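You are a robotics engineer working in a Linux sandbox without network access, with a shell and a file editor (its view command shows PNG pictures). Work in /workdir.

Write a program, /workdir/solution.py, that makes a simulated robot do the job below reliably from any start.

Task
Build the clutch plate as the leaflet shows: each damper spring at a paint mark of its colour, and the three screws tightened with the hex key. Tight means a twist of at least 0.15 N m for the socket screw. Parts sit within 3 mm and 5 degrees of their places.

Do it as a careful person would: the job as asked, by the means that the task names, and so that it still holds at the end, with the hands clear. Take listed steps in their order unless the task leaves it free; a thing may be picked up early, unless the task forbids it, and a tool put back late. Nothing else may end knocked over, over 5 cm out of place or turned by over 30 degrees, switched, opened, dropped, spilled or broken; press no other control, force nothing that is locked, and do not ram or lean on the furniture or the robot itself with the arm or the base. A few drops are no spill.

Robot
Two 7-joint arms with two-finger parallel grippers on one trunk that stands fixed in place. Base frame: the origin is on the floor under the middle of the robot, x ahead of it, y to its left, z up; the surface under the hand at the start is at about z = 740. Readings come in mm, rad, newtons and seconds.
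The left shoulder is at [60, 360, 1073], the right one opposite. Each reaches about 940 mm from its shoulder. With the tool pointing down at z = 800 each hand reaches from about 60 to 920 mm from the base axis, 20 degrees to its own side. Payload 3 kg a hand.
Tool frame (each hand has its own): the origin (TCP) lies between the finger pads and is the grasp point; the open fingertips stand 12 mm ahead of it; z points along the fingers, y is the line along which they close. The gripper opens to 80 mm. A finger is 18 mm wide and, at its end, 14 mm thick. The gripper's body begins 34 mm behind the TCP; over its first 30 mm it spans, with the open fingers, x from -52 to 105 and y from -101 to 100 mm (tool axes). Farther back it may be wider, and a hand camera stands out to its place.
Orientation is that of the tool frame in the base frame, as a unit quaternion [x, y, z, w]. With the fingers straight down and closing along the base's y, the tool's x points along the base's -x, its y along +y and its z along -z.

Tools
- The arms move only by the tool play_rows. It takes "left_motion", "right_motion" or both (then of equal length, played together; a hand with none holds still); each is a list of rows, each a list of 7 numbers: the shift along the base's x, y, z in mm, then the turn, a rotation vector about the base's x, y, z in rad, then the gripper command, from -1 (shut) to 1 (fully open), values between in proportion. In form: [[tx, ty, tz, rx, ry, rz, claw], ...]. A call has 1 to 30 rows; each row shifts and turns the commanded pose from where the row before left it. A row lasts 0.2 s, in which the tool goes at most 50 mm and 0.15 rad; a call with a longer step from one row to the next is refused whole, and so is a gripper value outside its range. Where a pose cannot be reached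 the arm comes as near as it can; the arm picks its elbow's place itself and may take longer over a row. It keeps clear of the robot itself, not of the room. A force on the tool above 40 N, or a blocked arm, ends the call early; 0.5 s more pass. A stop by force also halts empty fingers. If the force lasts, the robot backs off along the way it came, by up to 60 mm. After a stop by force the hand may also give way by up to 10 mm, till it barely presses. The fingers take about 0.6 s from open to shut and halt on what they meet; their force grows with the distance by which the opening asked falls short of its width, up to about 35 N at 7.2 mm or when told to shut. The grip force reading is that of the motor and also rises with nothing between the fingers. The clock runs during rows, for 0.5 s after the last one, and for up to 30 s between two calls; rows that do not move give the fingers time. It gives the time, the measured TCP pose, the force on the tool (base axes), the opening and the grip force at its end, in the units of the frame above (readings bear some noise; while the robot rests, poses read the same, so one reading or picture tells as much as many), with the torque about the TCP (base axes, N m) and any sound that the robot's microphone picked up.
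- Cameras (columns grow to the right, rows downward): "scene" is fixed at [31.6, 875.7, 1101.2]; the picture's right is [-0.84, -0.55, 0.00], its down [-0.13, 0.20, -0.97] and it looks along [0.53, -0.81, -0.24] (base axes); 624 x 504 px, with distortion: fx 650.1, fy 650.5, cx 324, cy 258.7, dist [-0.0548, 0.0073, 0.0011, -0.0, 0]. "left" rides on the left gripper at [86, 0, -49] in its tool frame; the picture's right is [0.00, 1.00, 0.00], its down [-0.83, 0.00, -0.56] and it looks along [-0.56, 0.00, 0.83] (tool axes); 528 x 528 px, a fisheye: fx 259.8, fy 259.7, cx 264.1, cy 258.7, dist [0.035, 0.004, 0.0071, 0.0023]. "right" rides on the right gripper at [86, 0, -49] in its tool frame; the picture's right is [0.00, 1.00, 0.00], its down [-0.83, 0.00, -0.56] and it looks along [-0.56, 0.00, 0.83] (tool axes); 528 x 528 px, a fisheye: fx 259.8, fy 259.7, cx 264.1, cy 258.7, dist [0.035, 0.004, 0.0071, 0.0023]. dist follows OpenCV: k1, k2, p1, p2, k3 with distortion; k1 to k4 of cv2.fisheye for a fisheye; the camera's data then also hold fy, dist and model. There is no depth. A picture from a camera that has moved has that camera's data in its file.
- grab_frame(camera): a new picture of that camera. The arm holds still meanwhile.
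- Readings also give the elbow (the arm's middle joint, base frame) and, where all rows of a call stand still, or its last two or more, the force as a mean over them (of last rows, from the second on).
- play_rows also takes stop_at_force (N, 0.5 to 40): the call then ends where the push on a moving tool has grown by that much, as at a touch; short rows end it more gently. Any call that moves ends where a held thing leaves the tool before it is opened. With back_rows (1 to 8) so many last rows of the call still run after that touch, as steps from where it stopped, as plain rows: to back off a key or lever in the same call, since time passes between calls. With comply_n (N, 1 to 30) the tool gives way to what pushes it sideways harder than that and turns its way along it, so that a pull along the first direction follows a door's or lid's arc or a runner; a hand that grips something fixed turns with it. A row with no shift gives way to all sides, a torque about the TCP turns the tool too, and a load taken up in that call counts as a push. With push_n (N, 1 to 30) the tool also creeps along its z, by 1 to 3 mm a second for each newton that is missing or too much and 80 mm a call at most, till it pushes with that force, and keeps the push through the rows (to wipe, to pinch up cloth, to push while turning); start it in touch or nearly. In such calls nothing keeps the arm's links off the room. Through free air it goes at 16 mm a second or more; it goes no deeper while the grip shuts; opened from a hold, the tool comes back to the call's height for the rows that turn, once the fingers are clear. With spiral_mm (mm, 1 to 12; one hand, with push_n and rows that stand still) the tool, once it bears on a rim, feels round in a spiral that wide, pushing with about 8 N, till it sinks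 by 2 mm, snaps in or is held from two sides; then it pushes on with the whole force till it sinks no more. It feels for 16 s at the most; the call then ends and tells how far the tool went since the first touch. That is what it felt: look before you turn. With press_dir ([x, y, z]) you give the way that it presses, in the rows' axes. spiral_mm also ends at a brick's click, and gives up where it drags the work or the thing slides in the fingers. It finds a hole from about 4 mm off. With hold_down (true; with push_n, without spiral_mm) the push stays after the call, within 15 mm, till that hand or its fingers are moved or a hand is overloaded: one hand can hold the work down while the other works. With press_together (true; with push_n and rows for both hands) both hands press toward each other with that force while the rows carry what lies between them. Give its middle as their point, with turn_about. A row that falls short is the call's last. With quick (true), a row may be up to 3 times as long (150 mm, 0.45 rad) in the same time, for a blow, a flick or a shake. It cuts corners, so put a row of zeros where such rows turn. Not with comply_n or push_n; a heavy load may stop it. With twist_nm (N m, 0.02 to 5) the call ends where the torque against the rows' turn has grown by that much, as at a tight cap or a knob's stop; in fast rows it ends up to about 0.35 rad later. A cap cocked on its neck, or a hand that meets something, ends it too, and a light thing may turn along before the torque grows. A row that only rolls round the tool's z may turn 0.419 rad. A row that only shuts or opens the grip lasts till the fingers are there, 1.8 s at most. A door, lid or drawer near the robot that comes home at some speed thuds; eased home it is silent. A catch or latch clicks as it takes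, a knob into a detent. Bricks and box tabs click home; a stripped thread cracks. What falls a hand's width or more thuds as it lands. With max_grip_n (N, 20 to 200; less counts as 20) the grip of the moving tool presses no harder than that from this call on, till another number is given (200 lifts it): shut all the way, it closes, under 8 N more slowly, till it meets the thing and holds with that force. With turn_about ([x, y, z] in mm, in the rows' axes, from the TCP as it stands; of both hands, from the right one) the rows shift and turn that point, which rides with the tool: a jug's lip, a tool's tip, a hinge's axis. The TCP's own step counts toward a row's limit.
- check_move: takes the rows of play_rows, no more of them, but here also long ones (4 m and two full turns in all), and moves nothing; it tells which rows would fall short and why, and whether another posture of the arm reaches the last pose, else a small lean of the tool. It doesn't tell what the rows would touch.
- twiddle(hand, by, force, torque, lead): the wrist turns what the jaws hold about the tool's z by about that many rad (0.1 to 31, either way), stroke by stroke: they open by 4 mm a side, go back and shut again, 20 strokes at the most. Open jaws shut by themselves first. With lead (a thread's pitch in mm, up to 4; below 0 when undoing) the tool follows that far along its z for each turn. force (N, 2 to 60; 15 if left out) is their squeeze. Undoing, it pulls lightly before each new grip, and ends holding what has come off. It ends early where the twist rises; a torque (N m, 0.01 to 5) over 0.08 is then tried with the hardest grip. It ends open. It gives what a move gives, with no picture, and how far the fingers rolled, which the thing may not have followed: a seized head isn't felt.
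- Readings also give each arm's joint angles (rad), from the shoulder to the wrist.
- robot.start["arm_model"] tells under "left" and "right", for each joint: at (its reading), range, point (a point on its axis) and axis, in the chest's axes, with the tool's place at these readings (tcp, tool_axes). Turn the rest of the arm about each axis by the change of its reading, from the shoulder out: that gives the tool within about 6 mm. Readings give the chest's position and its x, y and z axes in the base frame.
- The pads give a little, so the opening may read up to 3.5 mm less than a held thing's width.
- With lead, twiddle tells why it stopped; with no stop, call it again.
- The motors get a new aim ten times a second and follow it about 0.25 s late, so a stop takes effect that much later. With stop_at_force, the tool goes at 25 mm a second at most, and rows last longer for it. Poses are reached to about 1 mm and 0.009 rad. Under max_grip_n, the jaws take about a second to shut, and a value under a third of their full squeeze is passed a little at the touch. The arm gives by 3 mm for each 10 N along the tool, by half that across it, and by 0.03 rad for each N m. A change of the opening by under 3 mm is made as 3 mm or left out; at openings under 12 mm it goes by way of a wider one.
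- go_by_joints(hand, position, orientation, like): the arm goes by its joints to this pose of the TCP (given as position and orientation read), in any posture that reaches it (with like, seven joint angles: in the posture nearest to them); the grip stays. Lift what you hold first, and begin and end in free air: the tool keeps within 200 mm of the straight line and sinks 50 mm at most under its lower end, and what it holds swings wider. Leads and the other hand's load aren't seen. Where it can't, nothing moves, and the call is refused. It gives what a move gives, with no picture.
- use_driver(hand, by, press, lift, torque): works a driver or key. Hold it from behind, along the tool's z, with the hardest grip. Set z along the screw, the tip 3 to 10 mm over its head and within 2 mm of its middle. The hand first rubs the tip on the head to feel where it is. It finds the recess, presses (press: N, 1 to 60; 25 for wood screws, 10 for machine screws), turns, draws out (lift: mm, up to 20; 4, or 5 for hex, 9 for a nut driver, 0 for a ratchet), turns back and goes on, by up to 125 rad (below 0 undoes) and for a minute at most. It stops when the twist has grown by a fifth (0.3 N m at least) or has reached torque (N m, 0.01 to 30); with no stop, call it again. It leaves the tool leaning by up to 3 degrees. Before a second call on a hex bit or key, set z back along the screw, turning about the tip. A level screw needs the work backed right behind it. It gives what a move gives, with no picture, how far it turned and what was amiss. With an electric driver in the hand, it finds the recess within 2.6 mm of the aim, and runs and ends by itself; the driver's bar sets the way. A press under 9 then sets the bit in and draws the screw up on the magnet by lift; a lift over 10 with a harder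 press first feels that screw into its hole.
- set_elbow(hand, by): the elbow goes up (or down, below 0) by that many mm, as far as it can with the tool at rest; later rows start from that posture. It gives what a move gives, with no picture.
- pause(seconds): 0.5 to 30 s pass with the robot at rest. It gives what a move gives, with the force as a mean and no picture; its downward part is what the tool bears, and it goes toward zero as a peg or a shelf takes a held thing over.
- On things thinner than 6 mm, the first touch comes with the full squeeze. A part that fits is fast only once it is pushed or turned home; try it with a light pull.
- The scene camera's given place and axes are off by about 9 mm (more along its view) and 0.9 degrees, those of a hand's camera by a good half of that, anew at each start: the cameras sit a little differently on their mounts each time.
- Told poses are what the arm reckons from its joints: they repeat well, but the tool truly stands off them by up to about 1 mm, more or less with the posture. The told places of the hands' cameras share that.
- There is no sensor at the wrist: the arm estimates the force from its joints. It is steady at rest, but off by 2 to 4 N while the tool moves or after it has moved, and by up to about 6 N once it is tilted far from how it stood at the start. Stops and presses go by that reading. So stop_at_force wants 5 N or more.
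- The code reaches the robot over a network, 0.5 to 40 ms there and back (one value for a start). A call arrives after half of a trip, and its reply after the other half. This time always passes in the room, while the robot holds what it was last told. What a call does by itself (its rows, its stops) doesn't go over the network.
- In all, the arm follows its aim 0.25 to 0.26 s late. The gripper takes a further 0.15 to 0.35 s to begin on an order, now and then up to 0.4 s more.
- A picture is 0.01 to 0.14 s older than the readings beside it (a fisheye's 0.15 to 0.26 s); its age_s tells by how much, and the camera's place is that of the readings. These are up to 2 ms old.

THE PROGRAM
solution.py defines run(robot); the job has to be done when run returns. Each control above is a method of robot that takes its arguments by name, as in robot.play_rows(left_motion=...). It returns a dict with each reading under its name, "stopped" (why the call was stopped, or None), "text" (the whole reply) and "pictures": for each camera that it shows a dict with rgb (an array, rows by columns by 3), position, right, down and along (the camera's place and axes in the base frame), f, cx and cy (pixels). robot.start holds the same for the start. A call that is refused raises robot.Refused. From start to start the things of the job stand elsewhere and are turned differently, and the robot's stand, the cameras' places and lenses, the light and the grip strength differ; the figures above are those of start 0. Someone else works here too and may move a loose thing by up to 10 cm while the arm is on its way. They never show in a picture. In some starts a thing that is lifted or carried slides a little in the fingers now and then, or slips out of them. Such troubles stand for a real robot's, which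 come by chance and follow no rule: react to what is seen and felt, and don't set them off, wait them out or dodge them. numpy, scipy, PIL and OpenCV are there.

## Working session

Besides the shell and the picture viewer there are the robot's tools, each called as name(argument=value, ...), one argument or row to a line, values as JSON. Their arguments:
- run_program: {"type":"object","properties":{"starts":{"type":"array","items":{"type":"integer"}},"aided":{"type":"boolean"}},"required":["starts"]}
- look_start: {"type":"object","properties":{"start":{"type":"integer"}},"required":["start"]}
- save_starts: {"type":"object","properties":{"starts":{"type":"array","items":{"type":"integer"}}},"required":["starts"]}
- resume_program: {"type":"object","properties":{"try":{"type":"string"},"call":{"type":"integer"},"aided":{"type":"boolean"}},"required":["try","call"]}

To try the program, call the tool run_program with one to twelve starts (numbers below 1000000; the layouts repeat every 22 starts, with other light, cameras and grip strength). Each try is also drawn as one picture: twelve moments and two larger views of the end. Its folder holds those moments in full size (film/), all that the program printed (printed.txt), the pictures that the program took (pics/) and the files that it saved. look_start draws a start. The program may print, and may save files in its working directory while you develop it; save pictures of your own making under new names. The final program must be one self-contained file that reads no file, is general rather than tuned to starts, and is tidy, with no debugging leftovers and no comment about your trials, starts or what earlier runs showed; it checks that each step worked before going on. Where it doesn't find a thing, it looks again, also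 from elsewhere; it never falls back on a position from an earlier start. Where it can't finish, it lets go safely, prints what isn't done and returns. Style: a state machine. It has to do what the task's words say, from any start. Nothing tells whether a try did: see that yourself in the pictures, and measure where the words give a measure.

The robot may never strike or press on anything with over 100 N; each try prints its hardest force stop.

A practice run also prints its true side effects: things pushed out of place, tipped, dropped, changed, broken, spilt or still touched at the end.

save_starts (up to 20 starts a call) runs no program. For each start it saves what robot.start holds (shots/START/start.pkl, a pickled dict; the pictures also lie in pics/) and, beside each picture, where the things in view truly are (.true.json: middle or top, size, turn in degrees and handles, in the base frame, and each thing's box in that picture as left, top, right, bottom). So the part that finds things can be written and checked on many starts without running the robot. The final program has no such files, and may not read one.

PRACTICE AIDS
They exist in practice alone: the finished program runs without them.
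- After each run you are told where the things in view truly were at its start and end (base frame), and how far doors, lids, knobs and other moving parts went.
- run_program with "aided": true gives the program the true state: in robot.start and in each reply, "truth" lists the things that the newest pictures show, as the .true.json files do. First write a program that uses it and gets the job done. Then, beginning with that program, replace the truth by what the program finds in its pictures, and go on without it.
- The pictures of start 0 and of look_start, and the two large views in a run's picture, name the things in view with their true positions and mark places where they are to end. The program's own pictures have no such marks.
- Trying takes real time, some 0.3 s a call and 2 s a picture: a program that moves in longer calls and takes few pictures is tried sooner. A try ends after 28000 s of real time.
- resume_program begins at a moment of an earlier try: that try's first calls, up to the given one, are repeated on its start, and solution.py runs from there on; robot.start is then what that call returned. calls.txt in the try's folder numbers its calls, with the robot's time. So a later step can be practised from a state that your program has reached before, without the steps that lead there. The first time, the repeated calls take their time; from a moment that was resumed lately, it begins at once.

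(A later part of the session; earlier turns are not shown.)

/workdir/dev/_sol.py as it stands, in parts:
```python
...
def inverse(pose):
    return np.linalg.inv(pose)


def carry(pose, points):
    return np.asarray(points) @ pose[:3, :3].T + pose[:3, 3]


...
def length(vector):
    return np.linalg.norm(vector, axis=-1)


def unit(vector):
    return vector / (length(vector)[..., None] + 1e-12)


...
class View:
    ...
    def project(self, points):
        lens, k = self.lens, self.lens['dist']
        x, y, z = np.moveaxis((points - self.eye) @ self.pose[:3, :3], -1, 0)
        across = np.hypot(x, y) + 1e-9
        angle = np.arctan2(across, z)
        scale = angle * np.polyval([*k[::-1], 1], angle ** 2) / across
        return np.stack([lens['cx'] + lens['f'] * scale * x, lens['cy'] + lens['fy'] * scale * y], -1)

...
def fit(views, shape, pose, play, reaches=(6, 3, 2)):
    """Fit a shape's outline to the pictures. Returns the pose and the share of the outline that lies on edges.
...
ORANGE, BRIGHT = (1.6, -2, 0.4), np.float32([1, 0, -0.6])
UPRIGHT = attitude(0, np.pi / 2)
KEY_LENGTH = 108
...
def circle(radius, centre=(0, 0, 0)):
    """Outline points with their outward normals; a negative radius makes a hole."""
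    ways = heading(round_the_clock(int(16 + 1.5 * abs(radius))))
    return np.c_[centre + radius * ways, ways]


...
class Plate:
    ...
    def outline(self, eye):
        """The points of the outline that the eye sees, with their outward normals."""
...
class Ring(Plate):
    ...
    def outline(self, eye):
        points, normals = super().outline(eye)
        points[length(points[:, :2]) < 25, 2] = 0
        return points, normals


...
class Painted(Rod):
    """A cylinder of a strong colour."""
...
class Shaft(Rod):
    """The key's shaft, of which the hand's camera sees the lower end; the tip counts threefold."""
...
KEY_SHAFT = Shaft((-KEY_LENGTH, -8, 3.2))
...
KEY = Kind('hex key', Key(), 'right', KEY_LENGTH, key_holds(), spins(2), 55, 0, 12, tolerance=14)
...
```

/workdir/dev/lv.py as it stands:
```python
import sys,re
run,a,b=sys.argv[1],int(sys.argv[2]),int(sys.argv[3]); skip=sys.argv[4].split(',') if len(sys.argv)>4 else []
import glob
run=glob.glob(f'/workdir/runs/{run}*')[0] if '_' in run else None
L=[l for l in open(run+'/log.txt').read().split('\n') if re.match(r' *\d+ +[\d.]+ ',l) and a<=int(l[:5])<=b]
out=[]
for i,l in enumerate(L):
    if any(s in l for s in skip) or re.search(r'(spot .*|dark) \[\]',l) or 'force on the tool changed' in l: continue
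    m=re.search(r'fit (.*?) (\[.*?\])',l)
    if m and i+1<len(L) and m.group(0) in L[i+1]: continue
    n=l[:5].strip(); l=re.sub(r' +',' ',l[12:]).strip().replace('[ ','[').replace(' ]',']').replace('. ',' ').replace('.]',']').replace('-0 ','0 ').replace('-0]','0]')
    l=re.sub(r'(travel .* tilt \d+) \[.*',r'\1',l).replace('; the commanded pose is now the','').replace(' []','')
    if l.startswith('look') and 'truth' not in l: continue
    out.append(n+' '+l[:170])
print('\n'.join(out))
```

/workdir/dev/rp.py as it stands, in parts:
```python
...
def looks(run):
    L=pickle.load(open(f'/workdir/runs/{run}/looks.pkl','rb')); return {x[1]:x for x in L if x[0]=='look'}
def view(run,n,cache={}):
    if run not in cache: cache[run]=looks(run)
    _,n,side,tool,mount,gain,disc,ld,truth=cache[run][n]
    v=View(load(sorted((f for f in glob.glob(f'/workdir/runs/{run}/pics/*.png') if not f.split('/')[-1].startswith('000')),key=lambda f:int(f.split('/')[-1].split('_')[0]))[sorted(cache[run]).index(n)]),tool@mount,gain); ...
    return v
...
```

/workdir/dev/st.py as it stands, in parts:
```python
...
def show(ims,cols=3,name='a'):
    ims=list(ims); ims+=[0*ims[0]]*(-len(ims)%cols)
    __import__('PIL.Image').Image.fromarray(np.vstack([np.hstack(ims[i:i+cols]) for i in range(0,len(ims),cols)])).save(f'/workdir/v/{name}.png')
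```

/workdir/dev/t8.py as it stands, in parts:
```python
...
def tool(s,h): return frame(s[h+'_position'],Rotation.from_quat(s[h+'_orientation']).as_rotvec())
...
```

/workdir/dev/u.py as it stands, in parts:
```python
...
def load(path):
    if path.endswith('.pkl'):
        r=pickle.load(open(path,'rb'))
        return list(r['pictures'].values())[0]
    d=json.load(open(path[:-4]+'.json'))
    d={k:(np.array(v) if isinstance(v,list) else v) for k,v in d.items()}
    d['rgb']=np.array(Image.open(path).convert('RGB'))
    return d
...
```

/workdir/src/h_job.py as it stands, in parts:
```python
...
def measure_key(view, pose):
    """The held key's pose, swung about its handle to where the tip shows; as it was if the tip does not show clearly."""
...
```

```bash
cd /workdir; cat src/b_vision.py | sed -n 1,200p; sed -n 1,197p src/c_shapes.py; cat dev/rp.py
```

```text
# ---------------------------------------------------------------- pictures

class View:
    """A hand camera's fisheye picture with the pose of the camera."""

    def __init__(self, picture, pose, gain=1.0):
        self.lens = picture
        self.rgb = picture['rgb'].astype(np.float32) * np.float32(gain)
        self.pose = pose

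    @property
    def eye(self):
        return place_of(self.pose)

    def project(self, points):
        lens, k = self.lens, self.lens['dist']
        x, y, z = np.moveaxis((points - self.eye) @ self.pose[:3, :3], -1, 0)
        across = np.hypot(x, y) + 1e-9
        angle = np.arctan2(across, z)
        scale = angle * np.polyval([*k[::-1], 1], angle ** 2) / across
        return np.stack([lens['cx'] + lens['f'] * scale * x, lens['cy'] + lens['fy'] * scale * y], -1)

    def colours(self, pixels):
        return cv2.remap(self.rgb, pixels.astype(np.float32), None, cv2.INTER_LINEAR)

    def colours_at(self, points):
        return self.colours(self.project(points[None]))[0]

    def flat(self, centre, half, step):
        """The picture as it falls on a level square: grid points and their colours."""
        ticks = np.arange(-int(half / step), int(half / step) + 1) * step
        grid = np.array(centre) + ticks[:, None, None] * X + ticks[None, :, None] * Y
        return grid, self.colours(self.project(grid))


def told_pose(picture):
    axes = np.c_[picture['right'], picture['down'], picture['along']]
    return frame(picture['position'], Rotation.from_matrix(axes).as_rotvec())


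def hue(colours, tint):
    """How much of the tint a colour has, whatever its brightness."""
    return np.log(colours + 8) @ np.float32(tint)


def rate(strips, blur=1.6):
    return ndimage.gaussian_filter1d(strips, blur, axis=1, order=1, mode='nearest')


def find_edges(view, points, normals, sharpness, reach):
    """Near each outline point, the pixel with the sharpest edge across the outline."""
    pixels = view.project(points)
    ways = unit(view.project(points + 0.1 * normals) - pixels)
    steps = np.arange(-reach - 2, reach + 2.1, 0.5)
    along = np.array([-1, 0, 1])[:, None, None] * (ways @ [[0, 1], [-1, 0]])
    strips = np.mean([view.colours((pixels + side)[:, None] + steps[:, None] * ways[:, None]) for side in along], 0)
    slope = sharpness(strips)
    peak = (slope / (1 + (steps / (1.5 * reach)) ** 2))[:, 2:-2].argmax(1) + 2
    before, top, after = (slope[np.arange(len(peak)), peak + i] for i in (-1, 0, 1))
    fraction = np.clip(0.5 * (after - before) / np.maximum(2 * top - before - after, 1e-9), -1, 1)
    inside = (np.minimum(pixels, np.array(view.rgb.shape[1::-1]) - pixels) > reach + 3).all(1)
    weights = np.clip(top / 0.015, 0, 1) * inside * (top >= np.maximum(before, after))
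    return pixels + (steps[peak] + 0.5 * fraction)[:, None] * ways, ways, weights


def robust_fit(misfit, count, scale):
    """Least squares that gives little weight to outliers."""
    return least_squares(misfit, np.zeros(count), loss='cauchy', f_scale=scale, max_nfev=8).x


def moved(pose, change):
    """The pose shifted (mm) and turned (hundredths of a radian) about its own axes."""
    return pose @ frame(change[:3], change[3:6] / 100)


def fit(views, shape, pose, play, reaches=(6, 3, 2)):
    """Fit a shape's outline to the pictures. Returns the pose and the share of the outline that lies on edges.

    play: how far each of the six freedoms may go, or a row of six for each way in which the shape can move."""
    play = np.array(play, float)
    spread = play.T if play.ndim > 1 else np.diag(play)[:, play > 0]
    start, change = pose, np.zeros(spread.shape[1])
    for reach in reaches:
        pose = moved(start, spread @ change)
        found = []
        for view in views:
            points, normals = shape.outline(carry(inverse(pose), view.eye))
            edges = find_edges(view, carry(pose, points), normals @ pose[:3, :3].T, shape.sharpness, reach)
            found.append((view, points, *edges))

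        def gaps(extra):
            trial = moved(start, spread @ (change + extra))
            return np.concatenate([dot(view.project(carry(trial, points)) - edges, ways)
                                   for view, points, edges, ways, _ in found])

        weights = np.concatenate([item[-1] for item in found])
        change = change + robust_fit(lambda extra: np.r_[weights * gaps(extra), 0.3 * (change + extra)],
                                     len(change), reach / 5)
    return moved(start, spread @ change), np.mean((weights > 0.3) & (np.abs(gaps(0 * change)) < 1.2))


def spot(view, shape, centre, half, step=2.0):
    """Search a level square round centre for a shape. Returns (score, pose) pairs, best first."""
    cells = int(length(shape.rims[:, :2]).max() / step) + 2
    grid, colours = view.flat(centre, half + cells * step, step)
    tone = hue(colours, shape.tint)
    slopes = np.dstack([ndimage.gaussian_filter(tone, 1.2, order=order) for order in ((1, 0), (0, 1))])
    slopes /= length(slopes)[..., None] + shape.contrast
    yaws = np.arange(0, 2 * np.pi / shape.folds, 2.2 / cells) if shape.folds else [0]
    scores = []
    for yaw in yaws:
        rims = turned(shape.rims, yaw)
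        template = np.zeros((2 * cells + 1, 2 * cells + 1, 2), np.float32)
        np.add.at(template, tuple((rims[:, :2].T / step).round().astype(int) + cells), -rims[:, 3:5] / len(rims))
        scores.append(cv2.matchTemplate(slopes, template, cv2.TM_CCORR))
    best, scores = np.max(scores, 0), np.array(scores)
    peaks = np.argwhere((best == ndimage.maximum_filter(best, int(1.3 * cells))) & (best > shape.least))
    found = [(best[i, j], frame(grid[i + cells, j + cells], yaws[scores[:, i, j].argmax()] * Z)) for i, j in peaks]
    return sorted(found, key=lambda item: -item[0])


def dark_spots(view, centre, half):
    """Search a level square round centre for dark things of a screw's size, like spot."""
    grid, colours = view.flat(centre, half + 24, 1.5)
    tone = hue(colours, BRIGHT)
    ground = ndimage.percentile_filter(tone, 25, footprint=cv2.circle(np.zeros((25, 25)), (12, 12), 11, 1))
    scores = ndimage.gaussian_filter(np.clip((ground - tone) / 0.25, 0, 1), 3)[16:-16, 16:-16]
    peaks = np.argwhere((scores == ndimage.maximum_filter(scores, 13)) & (scores > 0.55))
    found = [(scores[i, j], frame(grid[i + 16, j + 16]) @ UPRIGHT) for i, j in peaks]
    return sorted(found, key=lambda item: -item[0])


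def edge_maps(view, centre, axes, cells, step):
    """How clearly a dark thing's edge shows round centre, for each of 16 ways that the edge may face."""
    ticks = np.arange(-cells, cells + 1) * step
    colours = view.colours(view.project(centre + np.dstack(np.meshgrid(ticks, ticks, indexing='ij')) @ axes.T))
    tone = colours @ BRIGHT / (ndimage.gaussian_filter(colours.mean(2), 6) + 10)
    tone -= ndimage.gaussian_filter(tone, 2.2 / step)
    slopes = np.array([ndimage.gaussian_filter(tone, 0.8, order=order) / step for order in ((1, 0), (0, 1))])
    across = np.tensordot(heading(round_the_clock(16))[:, :2], slopes, 1)
    return either_way(across / (np.hypot(across, 1.5 * np.roll(across, 4, 0)) + 0.06)) - 0.15


def either_way(slope):
    """An edge counts most if the thing is the darker side."""
    return np.maximum(slope, -0.6 * slope)


def sweep(views, shape, centre, levels, step=0.6):
    """The best pose of a small dark part near centre, of all in which it rests on one of the levels."""
    ticks, margin = np.arange(-9, 9.1, 0.8), int(18 / step)
    feet = np.stack(np.meshgrid(ticks, ticks, levels - centre[2]), -1).reshape(-1, 3)
    cells, sights = margin + int(13 / step), []
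    for view in views:
        eye = view.eye - centre
        axes = attitude(bearing(eye), np.arcsin(unit(eye)[2]))[:3, 1:3]
        windows = sliding_window_view(edge_maps(view, centre, axes, cells, step), (2 * margin + 1,) * 2, (1, 2))
        sights.append((eye, axes, windows))
    found = []
    for index, rise in enumerate(np.arcsin(np.linspace(-1, 1, 260))):
        turn = attitude(2.4 * index, rise)
        places, scores = feet - carry(turn, shape.hull)[:, 2].min() * Z, 0
        for eye, axes, windows in sights:
            points, normals = (item @ turn[:3, :3].T @ axes for item in shape.outline(eye @ turn[:3, :3]))
            facing = (bearing(normals.T) * 8 / np.pi).round().astype(int) % 16
            sums = windows[(facing, *(points.T / step).round().astype(int) + cells - margin)].sum(0)
            shifts = places @ axes / step / (1 - places @ eye / dot(eye, eye))[:, None]
            scores = scores + sums[tuple(np.clip(shifts.T.round().astype(int) + margin, 0, 2 * margin))]
        found.append((scores.max(), frame(centre + places[scores.argmax()]) @ turn))
    return max(found, key=lambda item: item[0])[1]


def calibrate(views, tools, mount, disc):
    """Find the camera's true place on the hand, and the disc, from views of the paint marks."""
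    marks = MARK_RADIUS * heading(SIXTHS)
    sightings = []
    for view in views:
        rough = spot(view, WINDOWS, place_of(disc), 40)
        start = frame(place_of(rough[0][1]), rotation_of(disc)) if rough else disc
        pose, share = fit([view], MARKS, start, [10, 10, 10, 4, 4, 6], (8, 5, 3, 2))
        if share < 0.45:
            raise Trouble('the paint marks are not in sight')
        sightings.append(view.project(carry(pose, marks)))

    def guess(change):
        return moved(mount, change[:6]), moved(disc, np.r_[change[6:8], 0, 0, 0, change[8]])

    def misfit(change):
        camera, plate = guess(change)
        for view, tool in zip(views, tools):
            view.pose = tool @ camera
        return np.ravel([view.project(carry(plate, marks)) - seen for view, seen in zip(views, sightings)])

    change = least_squares(lambda change: np.r_[misfit(change), 0.02 * change], np.zeros(9)).x
    if misfit(change).std() > 0.9:
        raise Trouble('the views of the disc do not agree')
    return guess(change)


# ---------------------------------------------------------------- the parts' outlines

RED, YELLOW, BLUE, STEEL = (1, -1.3, 0.3), (-0.3, 1.3, -1), (-1, 0, 1), (-1, 0, 1)
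ORANGE, BRIGHT = (1.6, -2, 0.4), np.float32([1, 0, -0.6])
UPRIGHT = attitude(0, np.pi / 2)
KEY_LENGTH = 108
SIXTHS = round_the_clock(6) + np.pi / 6
THIRDS = round_the_clock(3) + np.pi / 3
MARK_RADIUS, WINDOW_RADIUS, POST_RADIUS = 85.5, 52.0, 70.0


def turned(outline, angle):
    return carry(frame(turn=angle * Z), np.reshape(outline, (-1, 3))).reshape(-1, 6)


def circle(radius, centre=(0, 0, 0)):
    """Outline points with their outward normals; a negative radius makes a hole."""
    ways = heading(round_the_clock(int(16 + 1.5 * abs(radius))))
    return np.c_[centre + radius * ways, ways]


def oblong(long, wide):
    rows = [(t * long, side * wide / 2, 0, 0, side, 0) for side in (-1, 1) for t in np.linspace(-0.4, 0.4, 8)]
    rows += [(side * long / 2, t * wide, 0, side, 0, 0) for side in (-1, 1) for t in np.linspace(-0.33, 0.33, 6)]
    return np.array(rows)


def window(angle, radius, wide, long):
    """Outline of an oblong hole that lies across the given heading."""
    rows = turned(oblong(long, wide), np.pi / 2) * [1, 1, 1, -1, -1, -1]
    return turned(rows + [radius, 0, 0, 0, 0, 0], angle)


def paint_mark(angle):
    normals = heading(np.r_[round_the_clock(12) + np.pi / 12, np.repeat([0, np.pi], 5)])
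    along = np.r_[np.sign(normals[:12, 1]), np.tile(np.linspace(-0.8, 0.8, 5), 2)]
    return turned(np.c_[MARK_RADIUS * X + 10.3 * along[:, None] * Y + 3.5 * normals, normals], angle)


def hub_rims():
    rim = circle(74)
    notches = [window(angle, 68, 10, 16.5)[np.r_[8:28]] for angle in THIRDS]
    return [rim[np.cos(3 * bearing(rim.T)) > -0.88], *notches, *[window(a, WINDOW_RADIUS, 20.6, 36.6) for a in SIXTHS]]


def cover_rims():
    holes = [circle(-4.3, POST_RADIUS * heading(angle)) for angle in THIRDS]
    return [circle(80), *holes, *[window(a, WINDOW_RADIUS, 16, 37) for a in SIXTHS]]


class Plate:
    """A flat part with a boss (radius, height) in its middle; the origin lies in its top face."""

    contrast, least, sure = 0.02, 0.4, 0.6
    play = (2, 2, 2, 2, 2, 4)
    leans = [frame(turn=lean * way) for lean in (0.1, 0.22, 0.34) for way in heading(round_the_clock(8))]

    def __init__(self, rims, thickness, tint, folds, boss=(0, 0)):
        self.rims, self.thickness, self.tint, self.folds, self.boss = np.vstack(rims), thickness, tint, folds, boss
        self.blocks = [self.rims[:, :3], circle(boss[0], boss[1] * Z)[:, :3]]
        self.hull = self.rims[:, :3] - thickness * Z

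    def sharpness(self, strips):
        change = rate(strips) / (strips.mean((1, 2), keepdims=True) + 10)
        return length(change) if self.tint is None else -change @ unit(np.array(self.tint, float))

    def steadied(self, pose):
        """The pose made level if it nearly is."""
        return frame(place_of(pose), bearing(pose[:3, 0]) * Z) if pose[2, 2] > 0.995 else pose

    def outline(self, eye):
        """The points of the outline that the eye sees, with their outward normals."""
        points, normals = self.rims[:, :3].copy(), self.rims[:, 3:]
        points[dot(normals, eye - points) > 0, 2] -= self.thickness
        sight = unit(eye - points)
        normals = unit(normals * sight[:, 2:] - Z * dot(normals, sight)[:, None])
        seen = np.ones(len(points), bool)
        for level in np.linspace(0.2, 1, 5) * self.boss[1]:
            crossing = points + sight * ((level - points[:, 2]) / sight[:, 2])[:, None]
            seen &= length(crossing[:, :2]) > self.boss[0] + 1.5
        return points[seen], normals[seen]


class Ring(Plate):
    """A ring's inner wall lies in the shade, so its hole shows by the upper edge."""

    def outline(self, eye):
        points, normals = super().outline(eye)
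        points[length(points[:, :2]) < 25, 2] = 0
        return points, normals


class Rod:
    """A dark part made of cylinders (from, to, radius) along its x axis."""

    AROUND = np.roll(heading(round_the_clock(28)), 1, axis=1)

    def __init__(self, *sections):
        self.sections = sections
        self.blocks = [np.vstack([x * X + r * self.AROUND for x in ends]) for *ends, r in sections]
        self.hull = np.vstack(self.blocks)

    def sharpness(self, strips):
        tone = strips @ BRIGHT / (strips.mean((1, 2))[:, None] + 10)
        return 1.5 * either_way(rate(tone) - rate(tone, 5))

    def steadied(self, pose):
        """The pose without roll, and at a rise at which the part rests if it is near one."""
        rise = np.arcsin(np.clip(pose[2, 0], -1, 1))
        nearest = min(self.rises, key=lambda other: abs(other - rise))
        return frame(place_of(pose)) @ attitude(bearing(pose[:3, 0]), nearest if abs(nearest - rise) < self.slack else rise)

    def rim(self, x, radius, eye, outward):
        """A circle round the axis: its points, and their normals across the line of sight, on the outward side."""
        points = x * X + radius * self.AROUND
        normals = unit(np.cross(np.cross(X, self.AROUND), eye - points))
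        return np.c_[points, normals * np.sign(dot(normals, outward))[:, None]]

    def outline(self, eye):
        rows = []
        for start, end, radius in self.sections:
            for x, outward in ((start, -1), (end, 1)):
                on_edge = (self.AROUND @ eye > radius) != (outward * (eye[0] - x) > 0)
                rows.append(self.rim(x, radius, eye, self.AROUND + outward * X)[on_edge])
            swing = np.arccos(min(1, radius / length(eye[1:])))
            for way in np.roll(heading(bearing(eye[1:]) + np.array([-swing, swing])), 1, axis=1):
                rows.append(np.r_[radius * way, way] + np.outer(np.arange(start + 1.5, end - 1, 1.5), np.eye(6)[0]))
        points, normals = np.hsplit(np.vstack(rows), 2)
        probes = points + 0.8 * normals
        sight = eye - probes
        seen = np.ones(len(points), bool)
        for start, end, radius in self.sections:
            span = np.sort((np.array([[start], [end]]) - probes[:, 0]) / (sight[:, 0] + 1e-9), axis=0)
            nearest = np.clip(-dot(probes[:, 1:], sight[:, 1:]) / dot(sight[:, 1:], sight[:, 1:]), *span)
            seen &= length(probes[:, 1:] + nearest[:, None] * sight[:, 1:]) > radius
        return points[seen], normals[seen]


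class Screw(Rod):
    """A socket screw, or its head alone; the x axis points from the tip to the head."""

    sure, play = 0.5, (2, 2, 2, 0, 15, 15)
    rises, slack = (np.pi / 2, -np.pi / 2, 0.02, 0.27), 0.1

    def outline(self, eye):
        """The outline with the socket and the neck, where they show."""
        rows, way = [np.hstack(super().outline(eye))], unit(eye)
        if way[0] > 0.4:
            rows.append(self.rim(10, 3.2, eye, self.AROUND)[::2])
        if way[0] < 0.7:
            rows.append(self.rim(2, 6.5, eye, X)[self.AROUND @ unit(way - way[0] * X) > (0.75 if way[0] > 0 else 0.3)])
        return np.hsplit(np.vstack(rows), 2)


class Painted(Rod):
    """A cylinder of a strong colour."""

    contrast, least, sure, folds = 0.06, 0.56, 0.7, 2
    play = (3, 3, 3, 0, 10, 10)
    rises, slack = (0,), 0.06
    leans = [attitude(0, rise) for rise in (0.35, -0.35)]

    def __init__(self, long, wide, tint):
        super().__init__((-long / 2, long / 2, wide / 2))
        self.rims, self.tint = oblong(long, wide), tint

    def sharpness(self, strips):
        return -0.3 * rate(np.clip((hue(strips, self.tint) - 0.25) / 0.35, 0, 1))


class Key(Painted):
    """The hex key by its handle; the shaft hangs from the handle's middle."""

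    def __init__(self):
        super().__init__(80, 16, ORANGE)
        self.hull = np.vstack([self.hull, carry(UPRIGHT, KEY_SHAFT.hull[::7])])


class Shaft(Rod):
    """The key's shaft, of which the hand's camera sees the lower end; the tip counts threefold."""

    sure, play = 0.7, (0, 0, 0, 0, 3, 3)
    leans = [frame(turn=0.06 * ring * np.roll(way, 1)) for ring in range(1, 6) for way in heading(round_the_clock(6 * ring))]

    def outline(self, eye):
        points, normals = super().outline(eye)
        counts = (points[:, 0] < 45 - KEY_LENGTH) + 2 * (points[:, 0] < 1 - KEY_LENGTH)
        return points.repeat(counts, 0), normals.repeat(counts, 0)


KEY_SHAFT = Shaft((-KEY_LENGTH, -8, 3.2))
SCREW_HEAD = Screw((2, 9.8, 6.4))
STEEL_ON_STEEL = {'hub': Plate(hub_rims(), 0, None, 3, (21.5, 26)), 'cover': Plate(cover_rims(), 0, None, 3, (26, 20))}
MARKS = Plate([paint_mark(a) for a in SIXTHS], 0, (1, 0, -1), 6, (15, 46))
WINDOWS = Plate([window(a, WINDOW_RADIUS, 16, 36.6) for a in SIXTHS], 0, (1, 0, -1), 6, (15, 46))


from lib import *
from u import load
def looks(run):
    L=pickle.load(open(f'/workdir/runs/{run}/looks.pkl','rb')); return {x[1]:x for x in L if x[0]=='look'}
def view(run,n,cache={}):
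    if run not in cache: cache[run]=looks(run)
    _,n,side,tool,mount,gain,disc,ld,truth=cache[run][n]
    v=View(load(sorted((f for f in glob.glob(f'/workdir/runs/{run}/pics/*.png') if not f.split('/')[-1].startswith('000')),key=lambda f:int(f.split('/')[-1].split('_')[0]))[sorted(cache[run]).index(n)]),tool@mount,gain); v.tool,v.disc,v.load,v.truth,v.side=tool,disc,ld,truth,side
    return v
def small(im,w): return cv2.resize(im,(w,w*im.shape[0]//im.shape[1]),interpolation=cv2.INTER_AREA)
def film(run,i=-1): return np.array(__import__('PIL.Image').Image.open(sorted(glob.glob(f'/workdir/runs/{run}/film/*'))[i]).convert('RGB'))
```

```bash
cd /workdir; cat dev/lib.py; cat > dev/t71.py <<'E'
from st import *
ims=[]
for run,n in (('022_start118',157),('022_start118',774),('022_start118',807),('022_start118',822),('022_start110',663),('022_start111',None)):
    L=looks(run)
    if n is None: n=[k for k in L if L[k][7] and L[k][7][0]=='hex key'][2]
    v=view(run,n); key=v.tool@v.load[1]
    im=np.clip(v.lens['rgb'],0,255).astype(np.uint8).copy()
    for shape,pose in ((KEY.shape,key),(KEY_SHAFT,key@UPRIGHT)):
        pts,_=shape.outline(carry(inverse(pose),v.eye))
        for p in v.project(carry(pose,pts)): cv2.circle(im,tuple(p.round().astype(int)),0,(0,255,0),-1)
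    ims.append(cv2.resize(im[80:430,90:440],(500,500)))
show(ims)
E
cd dev; python3 t71.py
```

```text
import sys,pickle,glob,json,time
src=''.join(open(f).read() for f in sorted(glob.glob('/workdir/src/[a-z]_*.py')))
if open('/workdir/dev/_sol.py').read()!=src: open('/workdir/dev/_sol.py','w').write(src)
from _sol import *
import _sol as S
from u import save,tile,label,gam,up
np.set_printoptions(precision=2,suppress=True,linewidth=200)
def rec(path):
    r=pickle.load(open(f'/workdir/runs/{path}.pkl','rb')); h=list(r['pictures'])[0]; s=r['state']
    return r['pictures'][h],(frame(s[h+'_position'],Rotation.from_quat(s[h+'_orientation']).as_rotvec()) if h!='scene' else None),r
def overlay(view,sets,centre=None,half=100,f=3,g=0.7):
    if centre is None: x0=y0=0; im=view.rgb
    else:
        u,v=np.round(view.project(np.array(centre,float))).astype(int); x0,y0=u-half,v-half
        im=np.pad(view.rgb,((300,300),(300,300),(0,0)))[y0+300:y0+300+2*half,x0+300:x0+300+2*half]
    im=gam(up(np.clip(im,0,255).astype(np.uint8),f),g)
    for pts,col in zip(sets,[(0,255,0),(255,0,255),(0,255,255),(255,255,255)]*9):
        for q in (view.project(pts)-[x0,y0]+0.5)*f-0.5:
            x,y=np.round(q).astype(int)
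            if 0<=x<im.shape[1]-1 and 0<=y<im.shape[0]-1: im[y:y+2,x:x+2]=col
    return im
def outl(view,shape,pose): return carry(pose,shape.outline(carry(inverse(pose),view.eye))[0])
```

View /workdir/v/a.png

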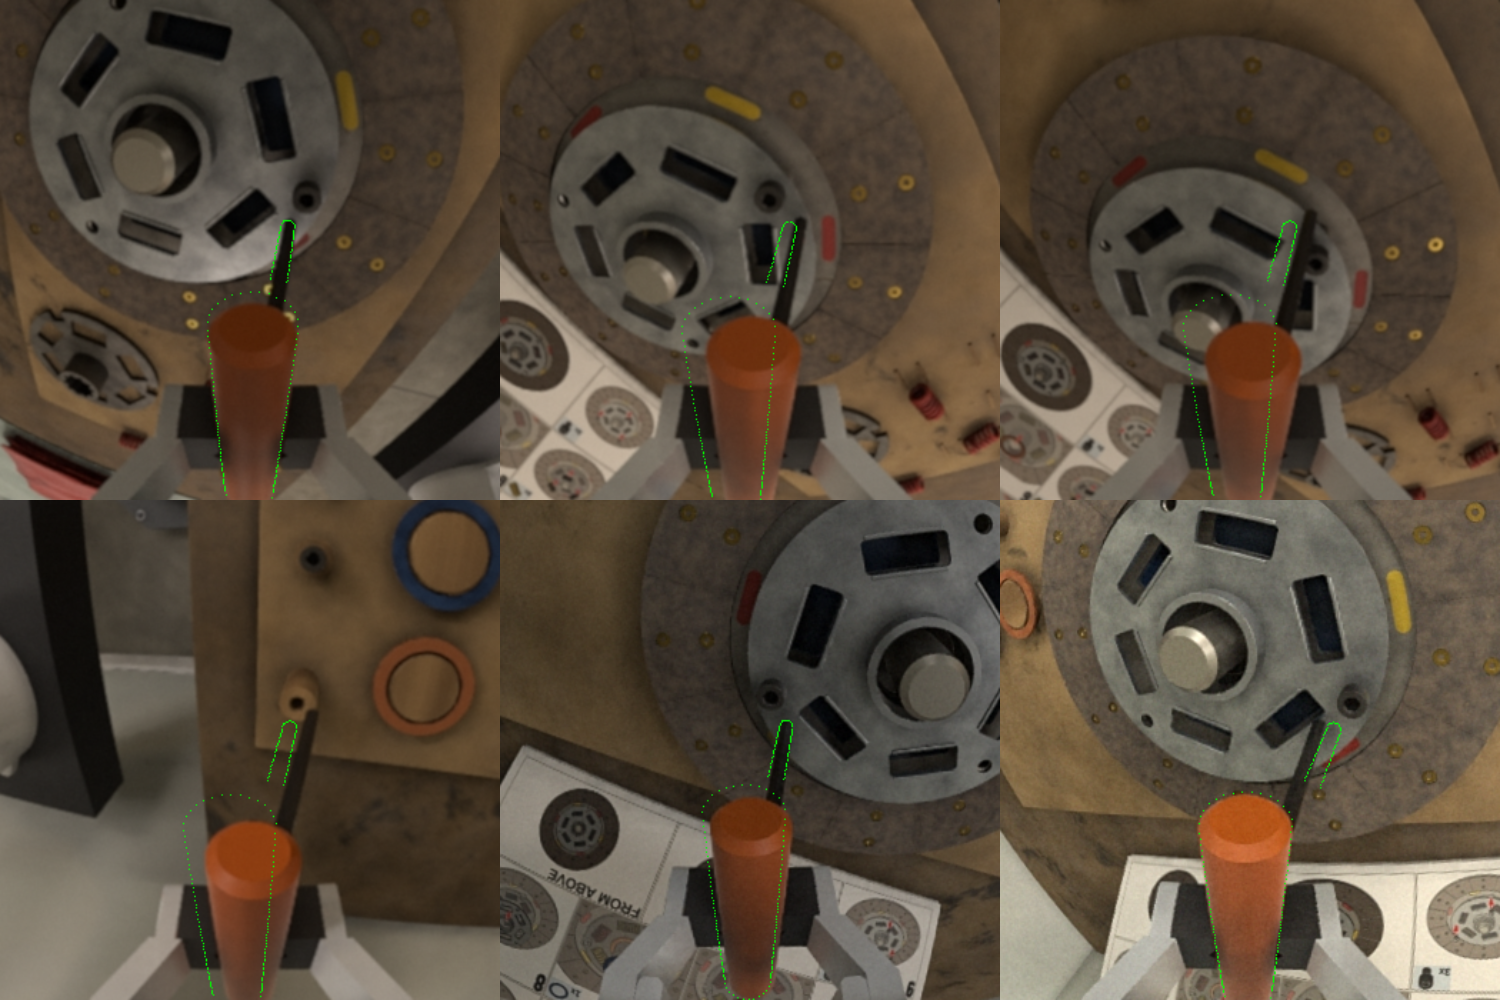

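```bash
cd /workdir; cat > dev/t72.py <<'E'
from st import *
from multiprocessing import Pool
HANDLE=Painted(76,16,ORANGE)
SH=Shaft((1.4-KEY_LENGTH,-8,3.2))
def squared(held):
    up=held[:3,2]; along=unit(np.cross(Y,up)); out=held.copy(); out[:3,:3]=np.c_[along,np.cross(up,along),up]; out[1,3]=0; return out
def mk(view,tool,held):
    shape=SH; pose=tool@squared(held); hs=[]
    for it in range(3):
        pose,h=fit([view],HANDLE,pose,(6,0,0,0,0,0),(16,8,4,2) if it==0 else (4,2)); hs.append(h)
        start=pose@UPRIGHT
        shaft,share=fit([view],shape,start,shape.play)
        if it==0: first=share
        if share<shape.sure and it==0:
            rough=max((fit([view],shape,start@lean,shape.play,(6,3)) for lean in shape.leans),key=lambda i:i[1])
            shaft,share=fit([view],shape,rough[0],shape.play)
        pose=tool@squared(inverse(tool)@shaft@inverse(UPRIGHT))
    return pose,first,share,hs
def one(run):
    L=looks(run); out=[]; prev=None
    for n in sorted(L):
        if not(L[n][7] and L[n][7][0]=='hex key' and L[n][8]): continue
        v=view(run,n); T=[t for t in v.truth if t['name']=='long hex key']
        if not T: continue
        held=v.load[1].copy()
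        if prev is not None: z=held[2,3]; held=prev.copy(); held[2,3]=z
        pose,first,share,hs=mk(v,v.tool,held)
        old=measure_key(v,v.tool@v.load[1])
        e=carry(inverse(pose),T[0]['centre']); eo=carry(inverse(old),T[0]['centre'])
        tilt=np.degrees(np.arccos(pose[2,2]))
        out.append((run,n,first,share,hs[-1],e,eo,(inverse(v.tool)@pose)[0,3],tilt,T[0]['tilt']))
        if share>.5: prev=inverse(v.tool)@pose
    return out
if __name__=='__main__':
    runs=[r.split('/')[-1] for r in sorted(glob.glob('/workdir/runs/02[012]_*'))]
    R=Pool(8).map(one,runs); pickle.dump(R,open('/workdir/dev/t72.pkl','wb'))
    for r in R:
        if not r: continue
        e=np.array([x[5] for x in r]); eo=np.array([x[6] for x in r])
        print(r[0][0],len(r),'new',e.mean(0),e.std(0),'old',eo.mean(0),eo.std(0),'slide',np.round([x[7] for x in r][::max(1,len(r)//6)],1),'hq %.2f'%min(x[4] for x in r))
        for x in r:
            if x[3]<.75 or length(x[5][:2])>2.2: print('    ',x[1],'first %.2f share %.2f'%x[2:4],x[5],'tilt %.1f/%d'%x[8:])
E
cd dev; nproc; time python3 t72.py
```

```text
2multiprocessing.pool.RemoteTraceback: 
"""
Traceback (most recent call last):
  File "/workdir/dev/t72.py", line 27, in one
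    pose,first,share,hs=mk(v,v.tool,held)
                        ~~^^^^^^^^^^^^^^^
  File "/workdir/dev/t72.py", line 15, in mk
    rough=max((fit([view],shape,start@lean,shape.play,(6,3)) for lean in shape.leans),key=lambda i:i[1])
  File "/workdir/dev/t72.py", line 15, in <genexpr>
    rough=max((fit([view],shape,start@lean,shape.play,(6,3)) for lean in shape.leans),key=lambda i:i[1])
               ~~~^^^^^^^^^^^^^^^^^^^^^^^^^^^^^^^^^^^^^^^^^^
  File "/workdir/dev/_sol.py", line 208, in fit
    edges = find_edges(view, carry(pose, points), normals @ pose[:3, :3].T, shape.sharpness, reach)
  File "/workdir/dev/_sol.py", line 176, in find_edges
    strips = np.mean([view.colours((pixels + side)[:, None] + steps[:, None] * ways[:, None]) for side in along], 0)
                      ~~~~~~~~~~~~^^^^^^^^^^^^^^^^^^^^^^^^^^^^^^^^^^^^^^^^^^^^^^^^^^^^^^^^^^^
  File "/workdir/dev/_sol.py", line 144, in colours
    return cv2.remap(self.rgb, pixels.astype(np.float32), None, cv2.INTER_LINEAR)
           ~~~~~~~~~^^^^^^^^^^^^^^^^^^^^^^^^^^^^^^^^^^^^^^^^^^^^^^^^^^^^^^^^^^^^^
cv2.error: OpenCV(4.12.0) /io/opencv/modules/imgproc/src/imgwarp.cpp:1703: error: (-215:Assertion failed) !_map1.empty() in function 'remap'

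"""

The above exception was the direct cause of the following exception:

Traceback (most recent call last):
  File "/workdir/dev/t72.py", line 36, in <module>
    R=Pool(8).map(one,runs); pickle.dump(R,open('/workdir/dev/t72.pkl','wb'))
cv2.error: OpenCV(4.12.0) /io/opencv/modules/imgproc/src/imgwarp.cpp:1703: error: (-215:Assertion failed) !_map1.empty() in function 'remap'


real	1m14.249s
user	2m10.932s
sys	0m0.689s
```

```bash
cd /workdir/dev; python3 - <<'E'
s=open('t72.py').read()
s=s.replace("        pose,first,share,hs=mk(v,v.tool,held)\n","        try: pose,first,share,hs=mk(v,v.tool,held)\n        except cv2.error: print('ERR',run,n,held.round(2)); prev=None; continue\n").replace('Pool(8)','Pool(2)')
open('t72.py','w').write(s)
E
export OMP_NUM_THREADS=1 OPENBLAS_NUM_THREADS=1; time python3 t72.py
```

```text
ERR 022_start118 508 [[-0.89  0.09  0.44 32.96]
 [ 0.    0.98 -0.19  0.  ]
 [-0.45 -0.17 -0.88 -2.  ]
 [ 0.    0.    0.    1.  ]]
020_start66 5 new [  0.     0.08 -50.45] [0.24 0.31 0.75] old [ -0.2    0.12 -50.45] [0.26 0.26 0.75] slide [-0.  -0.7 -0.7 -0.5  0.8] hq 0.25
     165 first 0.76 share 0.68 [  0.21  -0.31 -49.68] tilt 1.0/1
     181 first 0.70 share 0.75 [ -0.36   0.61 -49.58] tilt 0.5/0
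     194 first 0.72 share 0.70 [ -0.19   0.15 -50.58] tilt 0.6/1
020_start67 16 new [ -0.03  -0.02 -50.  ] [0.42 0.37 0.52] old [ -0.23   0.02 -49.99] [0.45 0.37 0.52] slide [-0.5 -1.1 -1.2  0.3 -0.5  0.6  0.3  0.2] hq 0.28
     161 first 0.76 share 0.74 [ -0.18   0.49 -49.72] tilt 0.7/1
     174 first 0.71 share 0.74 [  0.4   -0.11 -49.93] tilt 1.2/1
020_start68 1 new [  0.24   0.64 -50.07] [0. 0. 0.] old [ -0.35   0.7  -50.06] [0. 0. 0.] slide [0.7] hq 0.33
     150 first 0.88 share 0.71 [  0.24   0.64 -50.07] tilt 0.1/0
020_start72 4 new [  0.02  -0.05 -49.86] [0.38 0.48 0.56] old [  0.06  -0.07 -49.87] [0.32 0.46 0.55] slide [-0.  -0.9 -0.4 -0.8] hq 0.36
020_start79 4 new [ -1.07   0.05 -49.8 ] [2.31 0.89 0.39] old [ -0.17  -0.23 -49.81] [0.62 0.32 0.39] slide [ 0.3 -1.6 -0.   0.2] hq 0.29
     206 first 0.61 share 0.81 [ -4.91   1.57 -49.62] tilt 3.3/0
020_start80 4 new [  0.11   0.48 -50.13] [0.49 0.25 0.49] old [ -0.57   0.48 -50.12] [0.35 0.25 0.48] slide [0.4 0.3 0.1 1. ] hq 0.32
021_start107 12 new [ -0.19  -0.04 -49.89] [0.32 0.51 0.3 ] old [ -0.63  -0.07 -49.86] [0.27 0.53 0.3 ] slide [ 0.2 -0.5 -0.3 -0.   0.3  0.5] hq 0.33
021_start109 9 new [  0.01   0.44 -49.9 ] [0.23 0.8  0.21] old [ -0.54   0.43 -49.88] [0.28 0.8  0.21] slide [0.6 0.1 0.  0.3 0.6 0.5 0.6 0.6 1. ] hq 0.30
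     797 first 0.75 share 0.72 [  0.05   1.08 -49.89] tilt 0.3/0
021_start88 18 new [ -0.27  -0.38 -49.62] [0.38 0.34 0.4 ] old [ -0.19  -0.17 -49.73] [0.58 0.38 0.35] slide [ 0.3 -0.3 -0.8 -0.6 -0.7 -0.7] hq 0.24
     863 first 0.75 share 0.74 [  0.1    0.05 -49.78] tilt 0.6/0
021_start91 22 new [  0.4    0.34 -49.98] [0.52 0.24 0.69] old [  0.32   0.1  -49.87] [0.35 0.22 0.71] slide [ 1.9 -0.5 -0.7 -0.4 -0.5 -0.7 -0.5 -0.3] hq 0.21
     915 first 0.74 share 0.74 [  0.29   0.71 -49.91] tilt 1.1/1
022_start110 32 new [ -2.    -0.15 -49.64] [5.76 0.39 0.54] old [ -0.08  -0.03 -49.71] [0.36 0.38 0.36] slide [ -0.   -0.9   0.4 -15.4  -0.8  -0.7  -1. ] hq 0.10
     193 first 0.69 share 0.73 [ -0.92  -0.64 -50.41] tilt 1.5/1
     229 first 0.72 share 0.73 [ -0.63  -0.21 -49.73] tilt 0.8/1
     264 first 0.72 share 0.72 [ -0.5   -0.22 -50.41] tilt 0.4/0
     298 first 0.66 share 0.65 [-12.85   0.34 -47.91] tilt 14.5/0
     371 first 0.65 share 0.46 [-21.89   0.38 -50.07] tilt 9.2/1
     410 first 0.62 share 0.43 [-23.16   0.99 -49.64] tilt 8.6/2
     447 first 0.76 share 0.65 [ -0.22  -0.19 -49.48] tilt 1.5/1
     483 first 0.75 share 0.71 [ -0.39  -0.31 -49.27] tilt 0.7/1
     681 first 0.72 share 0.71 [ -0.48  -0.02 -49.17] tilt 1.3/1
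022_start111 12 new [ -0.82   0.17 -49.63] [0.97 0.55 0.47] old [ -1.28   0.53 -49.79] [0.45 0.57 0.39] slide [ 1.3  1.2 -0.5  0.5  0.7  0.7] hq 0.36
     207 first 0.44 share 0.93 [ -3.5    0.95 -48.85] tilt 4.7/4
022_start112 3 new [ -1.23   0.18 -50.17] [1.81 0.22 0.58] old [ -0.34   0.19 -49.88] [0.11 0.22 0.23] slide [-1.2  0.3 -0.4] hq 0.29
     146 first 0.55 share 0.69 [ -3.79   0.18 -50.98] tilt 2.9/0
022_start113 38 new [ -1.35   0.08 -50.01] [3.26 0.51 0.74] old [  0.53  -0.23 -49.9 ] [1.01 0.41 0.29] slide [-0.1 -3.9  0.1 11.4 -0.4 -4.3 -3.8] hq 0.25
     352 first 0.76 share 0.62 [ -0.54  -0.77 -49.9 ] tilt 0.9/1
     372 first 0.74 share 0.74 [ -0.4    0.32 -50.57] tilt 1.0/1
     406 first 0.53 share 0.64 [-12.51   1.97 -49.53] tilt 10.5/0
     425 first 0.71 share 0.85 [ -5.71   0.86 -50.33] tilt 2.4/1
     442 first 0.71 share 0.74 [  0.56   0.46 -49.63] tilt 1.0/1
     535 first 0.65 share 0.86 [ -4.06   0.7  -49.81] tilt 2.0/1
     607 first 0.72 share 0.74 [  0.09  -0.39 -49.93] tilt 1.1/1
     627 first 0.68 share 0.59 [  5.67   0.02 -49.55] tilt 5.6/1
     644 first 0.69 share 0.74 [ -8.7    0.8  -54.14] tilt 8.4/0
     661 first 0.86 share 0.79 [ -7.19   0.53 -49.46] tilt 5.3/0
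     678 first 0.75 share 0.79 [ -2.24  -0.22 -49.7 ] tilt 2.1/1
     767 first 0.33 share 0.69 [ -7.71   0.66 -49.61] tilt 6.4/2
     783 first 0.83 share 0.67 [ -5.25   0.18 -49.9 ] tilt 0.8/3
     803 first 0.76 share 0.82 [ -3.02   0.35 -49.37] tilt 1.0/3
     855 first 0.72 share 0.74 [ -1.64  -0.47 -49.66] tilt 2.7/4
     874 first 0.75 share 0.69 [  0.9   -0.34 -50.63] tilt 4.9/5
     909 first 0.74 share 0.71 [ -0.04   0.02 -49.52] tilt 2.6/3
022_start114 9 new [  0.09  -0.12 -50.14] [0.49 0.32 0.54] old [ -0.26  -0.26 -50.07] [0.27 0.28 0.54] slide [ 0.7 -0.1  0.3 -0.6  0.5 -0.1 -0.3 -0.4  1.2] hq 0.27
     173 first 0.79 share 0.72 [  0.17  -0.21 -49.69] tilt 0.5/0
     244 first 0.71 share 0.71 [ -0.35  -0.11 -49.77] tilt 0.8/1
022_start116 10 new [ -0.31  -0.6  -49.8 ] [0.86 0.58 0.3 ] old [ -0.48  -0.57 -49.79] [0.75 0.57 0.3 ] slide [ 0.6  0.3  0.2 -0.2  0.3 -0.3  0.2  0.1  0.2 -0.2] hq 0.27
022_start118 37 new [ -2.27   0.33 -49.12] [4.5  0.7  1.69] old [ -0.39   2.15 -49.28] [1.24 1.94 1.65] slide [ 0.2 -0.4 -1.4 23.8 -3.3 -3.2 -1.5] hq 0.07
     157 first 0.54 share 0.69 [ -3.2    0.07 -49.75] tilt 1.8/1
     173 first 0.65 share 0.72 [  0.19   0.55 -49.93] tilt 1.3/1
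     189 first 0.81 share 0.68 [  0.06   0.01 -49.5 ] tilt 0.8/1
     209 first 0.74 share 0.69 [  0.56   0.76 -49.77] tilt 2.3/2
     228 first 0.74 share 0.71 [ -0.72  -0.82 -49.26] tilt 1.8/2
     246 first 0.74 share 0.69 [ -0.08   0.87 -50.15] tilt 0.8/1
     265 first 0.61 share 0.60 [ -0.11  -0.39 -49.85] tilt 0.9/1
     284 first 0.68 share 0.65 [ -0.37   0.81 -50.12] tilt 2.3/2
     303 first 0.85 share 0.47 [ -0.56   0.39 -48.97] tilt 1.4/1
     323 first 0.78 share 0.74 [ -0.87   0.57 -48.11] tilt 2.2/2
     342 first 0.56 share 0.75 [ -4.21  -0.07 -48.35] tilt 2.8/1
     361 first 0.58 share 0.65 [ -1.26   0.42 -49.21] tilt 2.3/2
     399 first 0.56 share 0.67 [-11.01   1.99 -48.82] tilt 8.2/1
     415 first 0.68 share 0.44 [  2.39  -0.41 -49.22] tilt 3.4/1
     451 first 0.57 share 0.78 [  2.9   -0.19 -49.05] tilt 8.3/1
     470 first 0.58 share 0.51 [  6.23   0.36 -50.45] tilt 19.5/2
     489 first 0.49 share 0.54 [  9.59  -0.82 -55.9 ] tilt 25.4/1
     527 first 0.76 share 0.57 [ -0.48  -0.7  -48.49] tilt 0.9/1
     547 first 0.60 share 0.65 [ -8.8    1.44 -49.45] tilt 3.6/2
     566 first 0.71 share 0.76 [ -4.77  -0.22 -48.99] tilt 1.4/1
     585 first 0.60 share 0.56 [ -1.03   0.38 -48.9 ] tilt 1.5/1
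     605 first 0.61 share 0.82 [ -4.94   0.32 -49.11] tilt 2.3/2
     625 first 0.51 share 0.69 [-13.73   1.56 -49.68] tilt 4.8/2
     642 first 0.81 share 0.79 [ -7.04   0.34 -48.13] tilt 4.7/2
     659 first 0.65 share 0.67 [ -1.07   0.67 -48.98] tilt 1.9/2
     695 first 0.68 share 0.62 [ -0.37   0.4  -49.47] tilt 3.3/3
     715 first 0.36 share 0.78 [ -6.74  -0.51 -49.63] tilt 3.1/0
     735 first 0.81 share 0.78 [ -6.41   0.94 -48.11] tilt 4.0/1
     755 first 0.86 share 0.81 [ -3.93  -0.48 -48.3 ] tilt 1.5/1
     774 first 0.81 share 0.76 [ -6.18   1.05 -48.31] tilt 1.6/2
     791 first 0.64 share 0.39 [ -0.21   0.42 -42.71] tilt 12.2/6
     807 first 0.76 share 0.61 [-11.22   1.58 -47.55] tilt 2.0/6
022_start119 3 new [  0.52  -0.22 -50.56] [0.77 0.67 0.17] old [  0.06  -0.25 -50.55] [0.51 0.58 0.18] slide [ 0.1 -0.6  0.9] hq 0.26
     158 first 0.75 share 0.54 [ -0.37  -0.82 -50.42] tilt 1.2/1
     177 first 0.61 share 0.64 [  1.51  -0.55 -50.8 ] tilt 2.2/3
022_start121 3 new [ -0.29  -0.26 -49.92] [0.13 0.2  0.37] old [ -0.57  -0.29 -49.92] [0.26 0.21 0.37] slide [-0.3 -0.6 -0. ] hq 0.22
022_start123 3 new [ -0.27  -0.18 -49.76] [0.25 0.24 0.17] old [ -0.27  -0.13 -49.76] [0.22 0.22 0.16] slide [-0.7 -0.6 -0.6] hq 0.27
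022_start124 13 new [ -0.17   0.22 -49.82] [0.93 0.27 0.26] old [ -0.14   0.26 -49.83] [0.29 0.26 0.25] slide [0.3 0.3 0.3 0.3 0.3 0.  0.3] hq 0.23
     154 first 0.62 share 0.66 [  0.71   0.1  -50.09] tilt 0.7/1
     226 first 0.75 share 0.70 [  0.13   0.51 -49.81] tilt 0.7/1
     244 first 0.75 share 0.75 [  0.33   0.65 -49.97] tilt 1.1/1
     264 first 0.61 share 0.63 [ -0.48   0.39 -49.81] tilt 1.1/1
     301 first 0.61 share 0.73 [ -3.23  -0.17 -49.66] tilt 1.6/0
     338 first 0.83 share 0.73 [ -0.24  -0.04 -49.61] tilt 1.6/1
022_start126 7 new [ -1.45   0.44 -49.82] [2.   0.41 0.37] old [  0.53   0.18 -49.84] [0.94 0.86 0.39] slide [-0.4 -1.4 -0.6 -3.8 -2.6 -2.4 -1.2] hq 0.25
     149 first 0.76 share 0.63 [  0.85  -0.1  -49.58] tilt 1.0/1
     184 first 0.56 share 0.70 [ -4.84   0.06 -49.43] tilt 2.6/2
     204 first 0.72 share 0.79 [ -3.86   0.61 -49.94] tilt 1.2/1
     220 first 0.76 share 0.75 [ -1.82   0.48 -49.48] tilt 0.1/1
     235 first 0.72 share 0.75 [ -0.31   0.11 -49.76] tilt 2.8/3
real	2m1.438s
user	3m7.673s
sys	0m0.481s
```

```bash
cd /workdir; python3 dev/lv.py 022_start113 56 99 "spot,dark" | cut -c1-190; grep -h "grip right 0 ->" runs/02[12]_*/log.txt | awk '{print $NF}' | awk '$1<14 && $1>3' | sort -n | uniq -c | awk '{printf "%s:%s ",$2,$1}'; grep -c "hardest" runs/022_start113/printed.txt; grep -B3 -A1 "passed its limit" runs/022_start123/log.txt | cut -c1-200
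```

```text
57 travel right [562.4 67.5 877.4] yaw 0 tilt 0
59 fit shape [59] q=0.65 [496.1 70.3 795.5] d [-0.5 0.3 0.7] deg [0 0 0]
59 STATE next_step screw 2
59 STATE find screw 2
60 travel right [416.3 -112.2 865.9] yaw 0 tilt 0
63 travel right [425.9 -152.9 827.6] yaw 30 tilt 0
66 travel right [395.4 -43.5 827.6] yaw 0 tilt 0
68 fit SCREW_HEAD [62, 65, 68] q=0.83 [354.6 -109.7 763.3] d [0 0 0] deg [0 0 0]
68 fit SCREW_HEAD [68] q=0.90 [354.7 -109.9 763.1] d [0.1 -0.2 -0.2] deg [0 0 0]
68 aim screw [354.6 -109.7 763.3] axis [0 89.7] cost 1.1 hold 1 0.3 slant 0 truth [([355.0, -110.0, 763.0], 0)]
68 STATE pick screw 2
69 grip right 22 -> 21.7
71 travel right [354.6 -109.7 810.6] yaw 0 tilt 0
73 fit SCREW_HEAD [62, 65, 68, 73] q=0.82 [354.6 -109.8 763.3] d [0 0 0] deg [0 0 0]
73 fit SCREW_HEAD [73] q=0.80 [354.9 -110 763.1] d [0.3 -0.2 -0.2] deg [0 0 0]
73 aim screw [354.6 -109.8 763.3] axis [0 89.7] cost 1.1 hold 1 0.3 slant 0 truth [([355.0, -110.0, 763.0], 0)]
73 grip right 22 -> 21.7
75 feel [354.6 -109.8 778.6] off [0.1 0.2 0.1] F [1.6, 1.7, 0.5] w 21.7
76 grip right 0 -> 11.3
79 look right [354.8 -109.9 808.3] w 11.3 truth-load [0.3 -0.1 0] y-90.0 t0
79 fit screw [79] q=0.60 [355.1 -109.9 793.4] d [0.4 0 0.4] deg [0 -4 0]
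79 STATE place screw 2
82 travel right [426.5 70 826.6] yaw -160 tilt 0
84 look right [426.7 69.6 826.3] w 10.5 truth-load [0.2 0.4 -2] y110.0 t0
84 fit screw [84] q=0.61 [426.8 69.6 809.8] d [0 0 -1.2] deg [0 0.3 0]
84 fit MARKS [84] q=0.07 [495.9 70.1 778.3] d [-0.7 0.1 0] deg [0 0 0]
86 feel [426.5 70 815.1] off [-0.3 -0.1 2.5] F [0.7, -0.4, 0.2] w 10.4
89 feel [427.4 70 815.1] off [-0.1 0.5 2.5] F [-0.5, -2.2, 5.0] w 10.4
92 feel [427 70.8 815.1] off [0.2 -0.1 2.5] F [-0.8, -1.9, 4.6] w 10.4
95 feel [426.1 70.8 815.1] off [0.6 -0.3 4.2] F [-0.2, -0.3, -0.8] w 10.4
98 ! play_rows stopped in row 3 (right hand): the force on the tool passed its limit at 40 N (the reading
98 feel [425.6 70 815.1] off [0.1 -0.3 3.5] F [-0.1, 0.2, -0.1] w 10.4
11.3:5 11.4:10 11.5:10 11.6:39 11.7:6 11.8:20 11.9:22 12.0:25 12.1:13 12.2:59 12.3:4 12.4:5 12.5:3 0
  82  107.1   aim screw [ 305.5 -355.6  763.3] axis [ 0.  89.7] cost 10.5 hold 21 2 slant 20 truth [([305.0, -356.0, 763.0], 0)]
  82  107.1   grip right 22 -> 21.8
  84  110.6   feel [ 311.1 -353.6  777. ] off [ 0.1 -0.1  0.2] F [-0.4, 0.0, 0.7] w 21.8
  85  111.6    ! play_rows stopped in row 1 (right hand): the force on the tool passed its limit at 40 N (the reading []
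  85  111.6   grip right 0 -> 11.9
```

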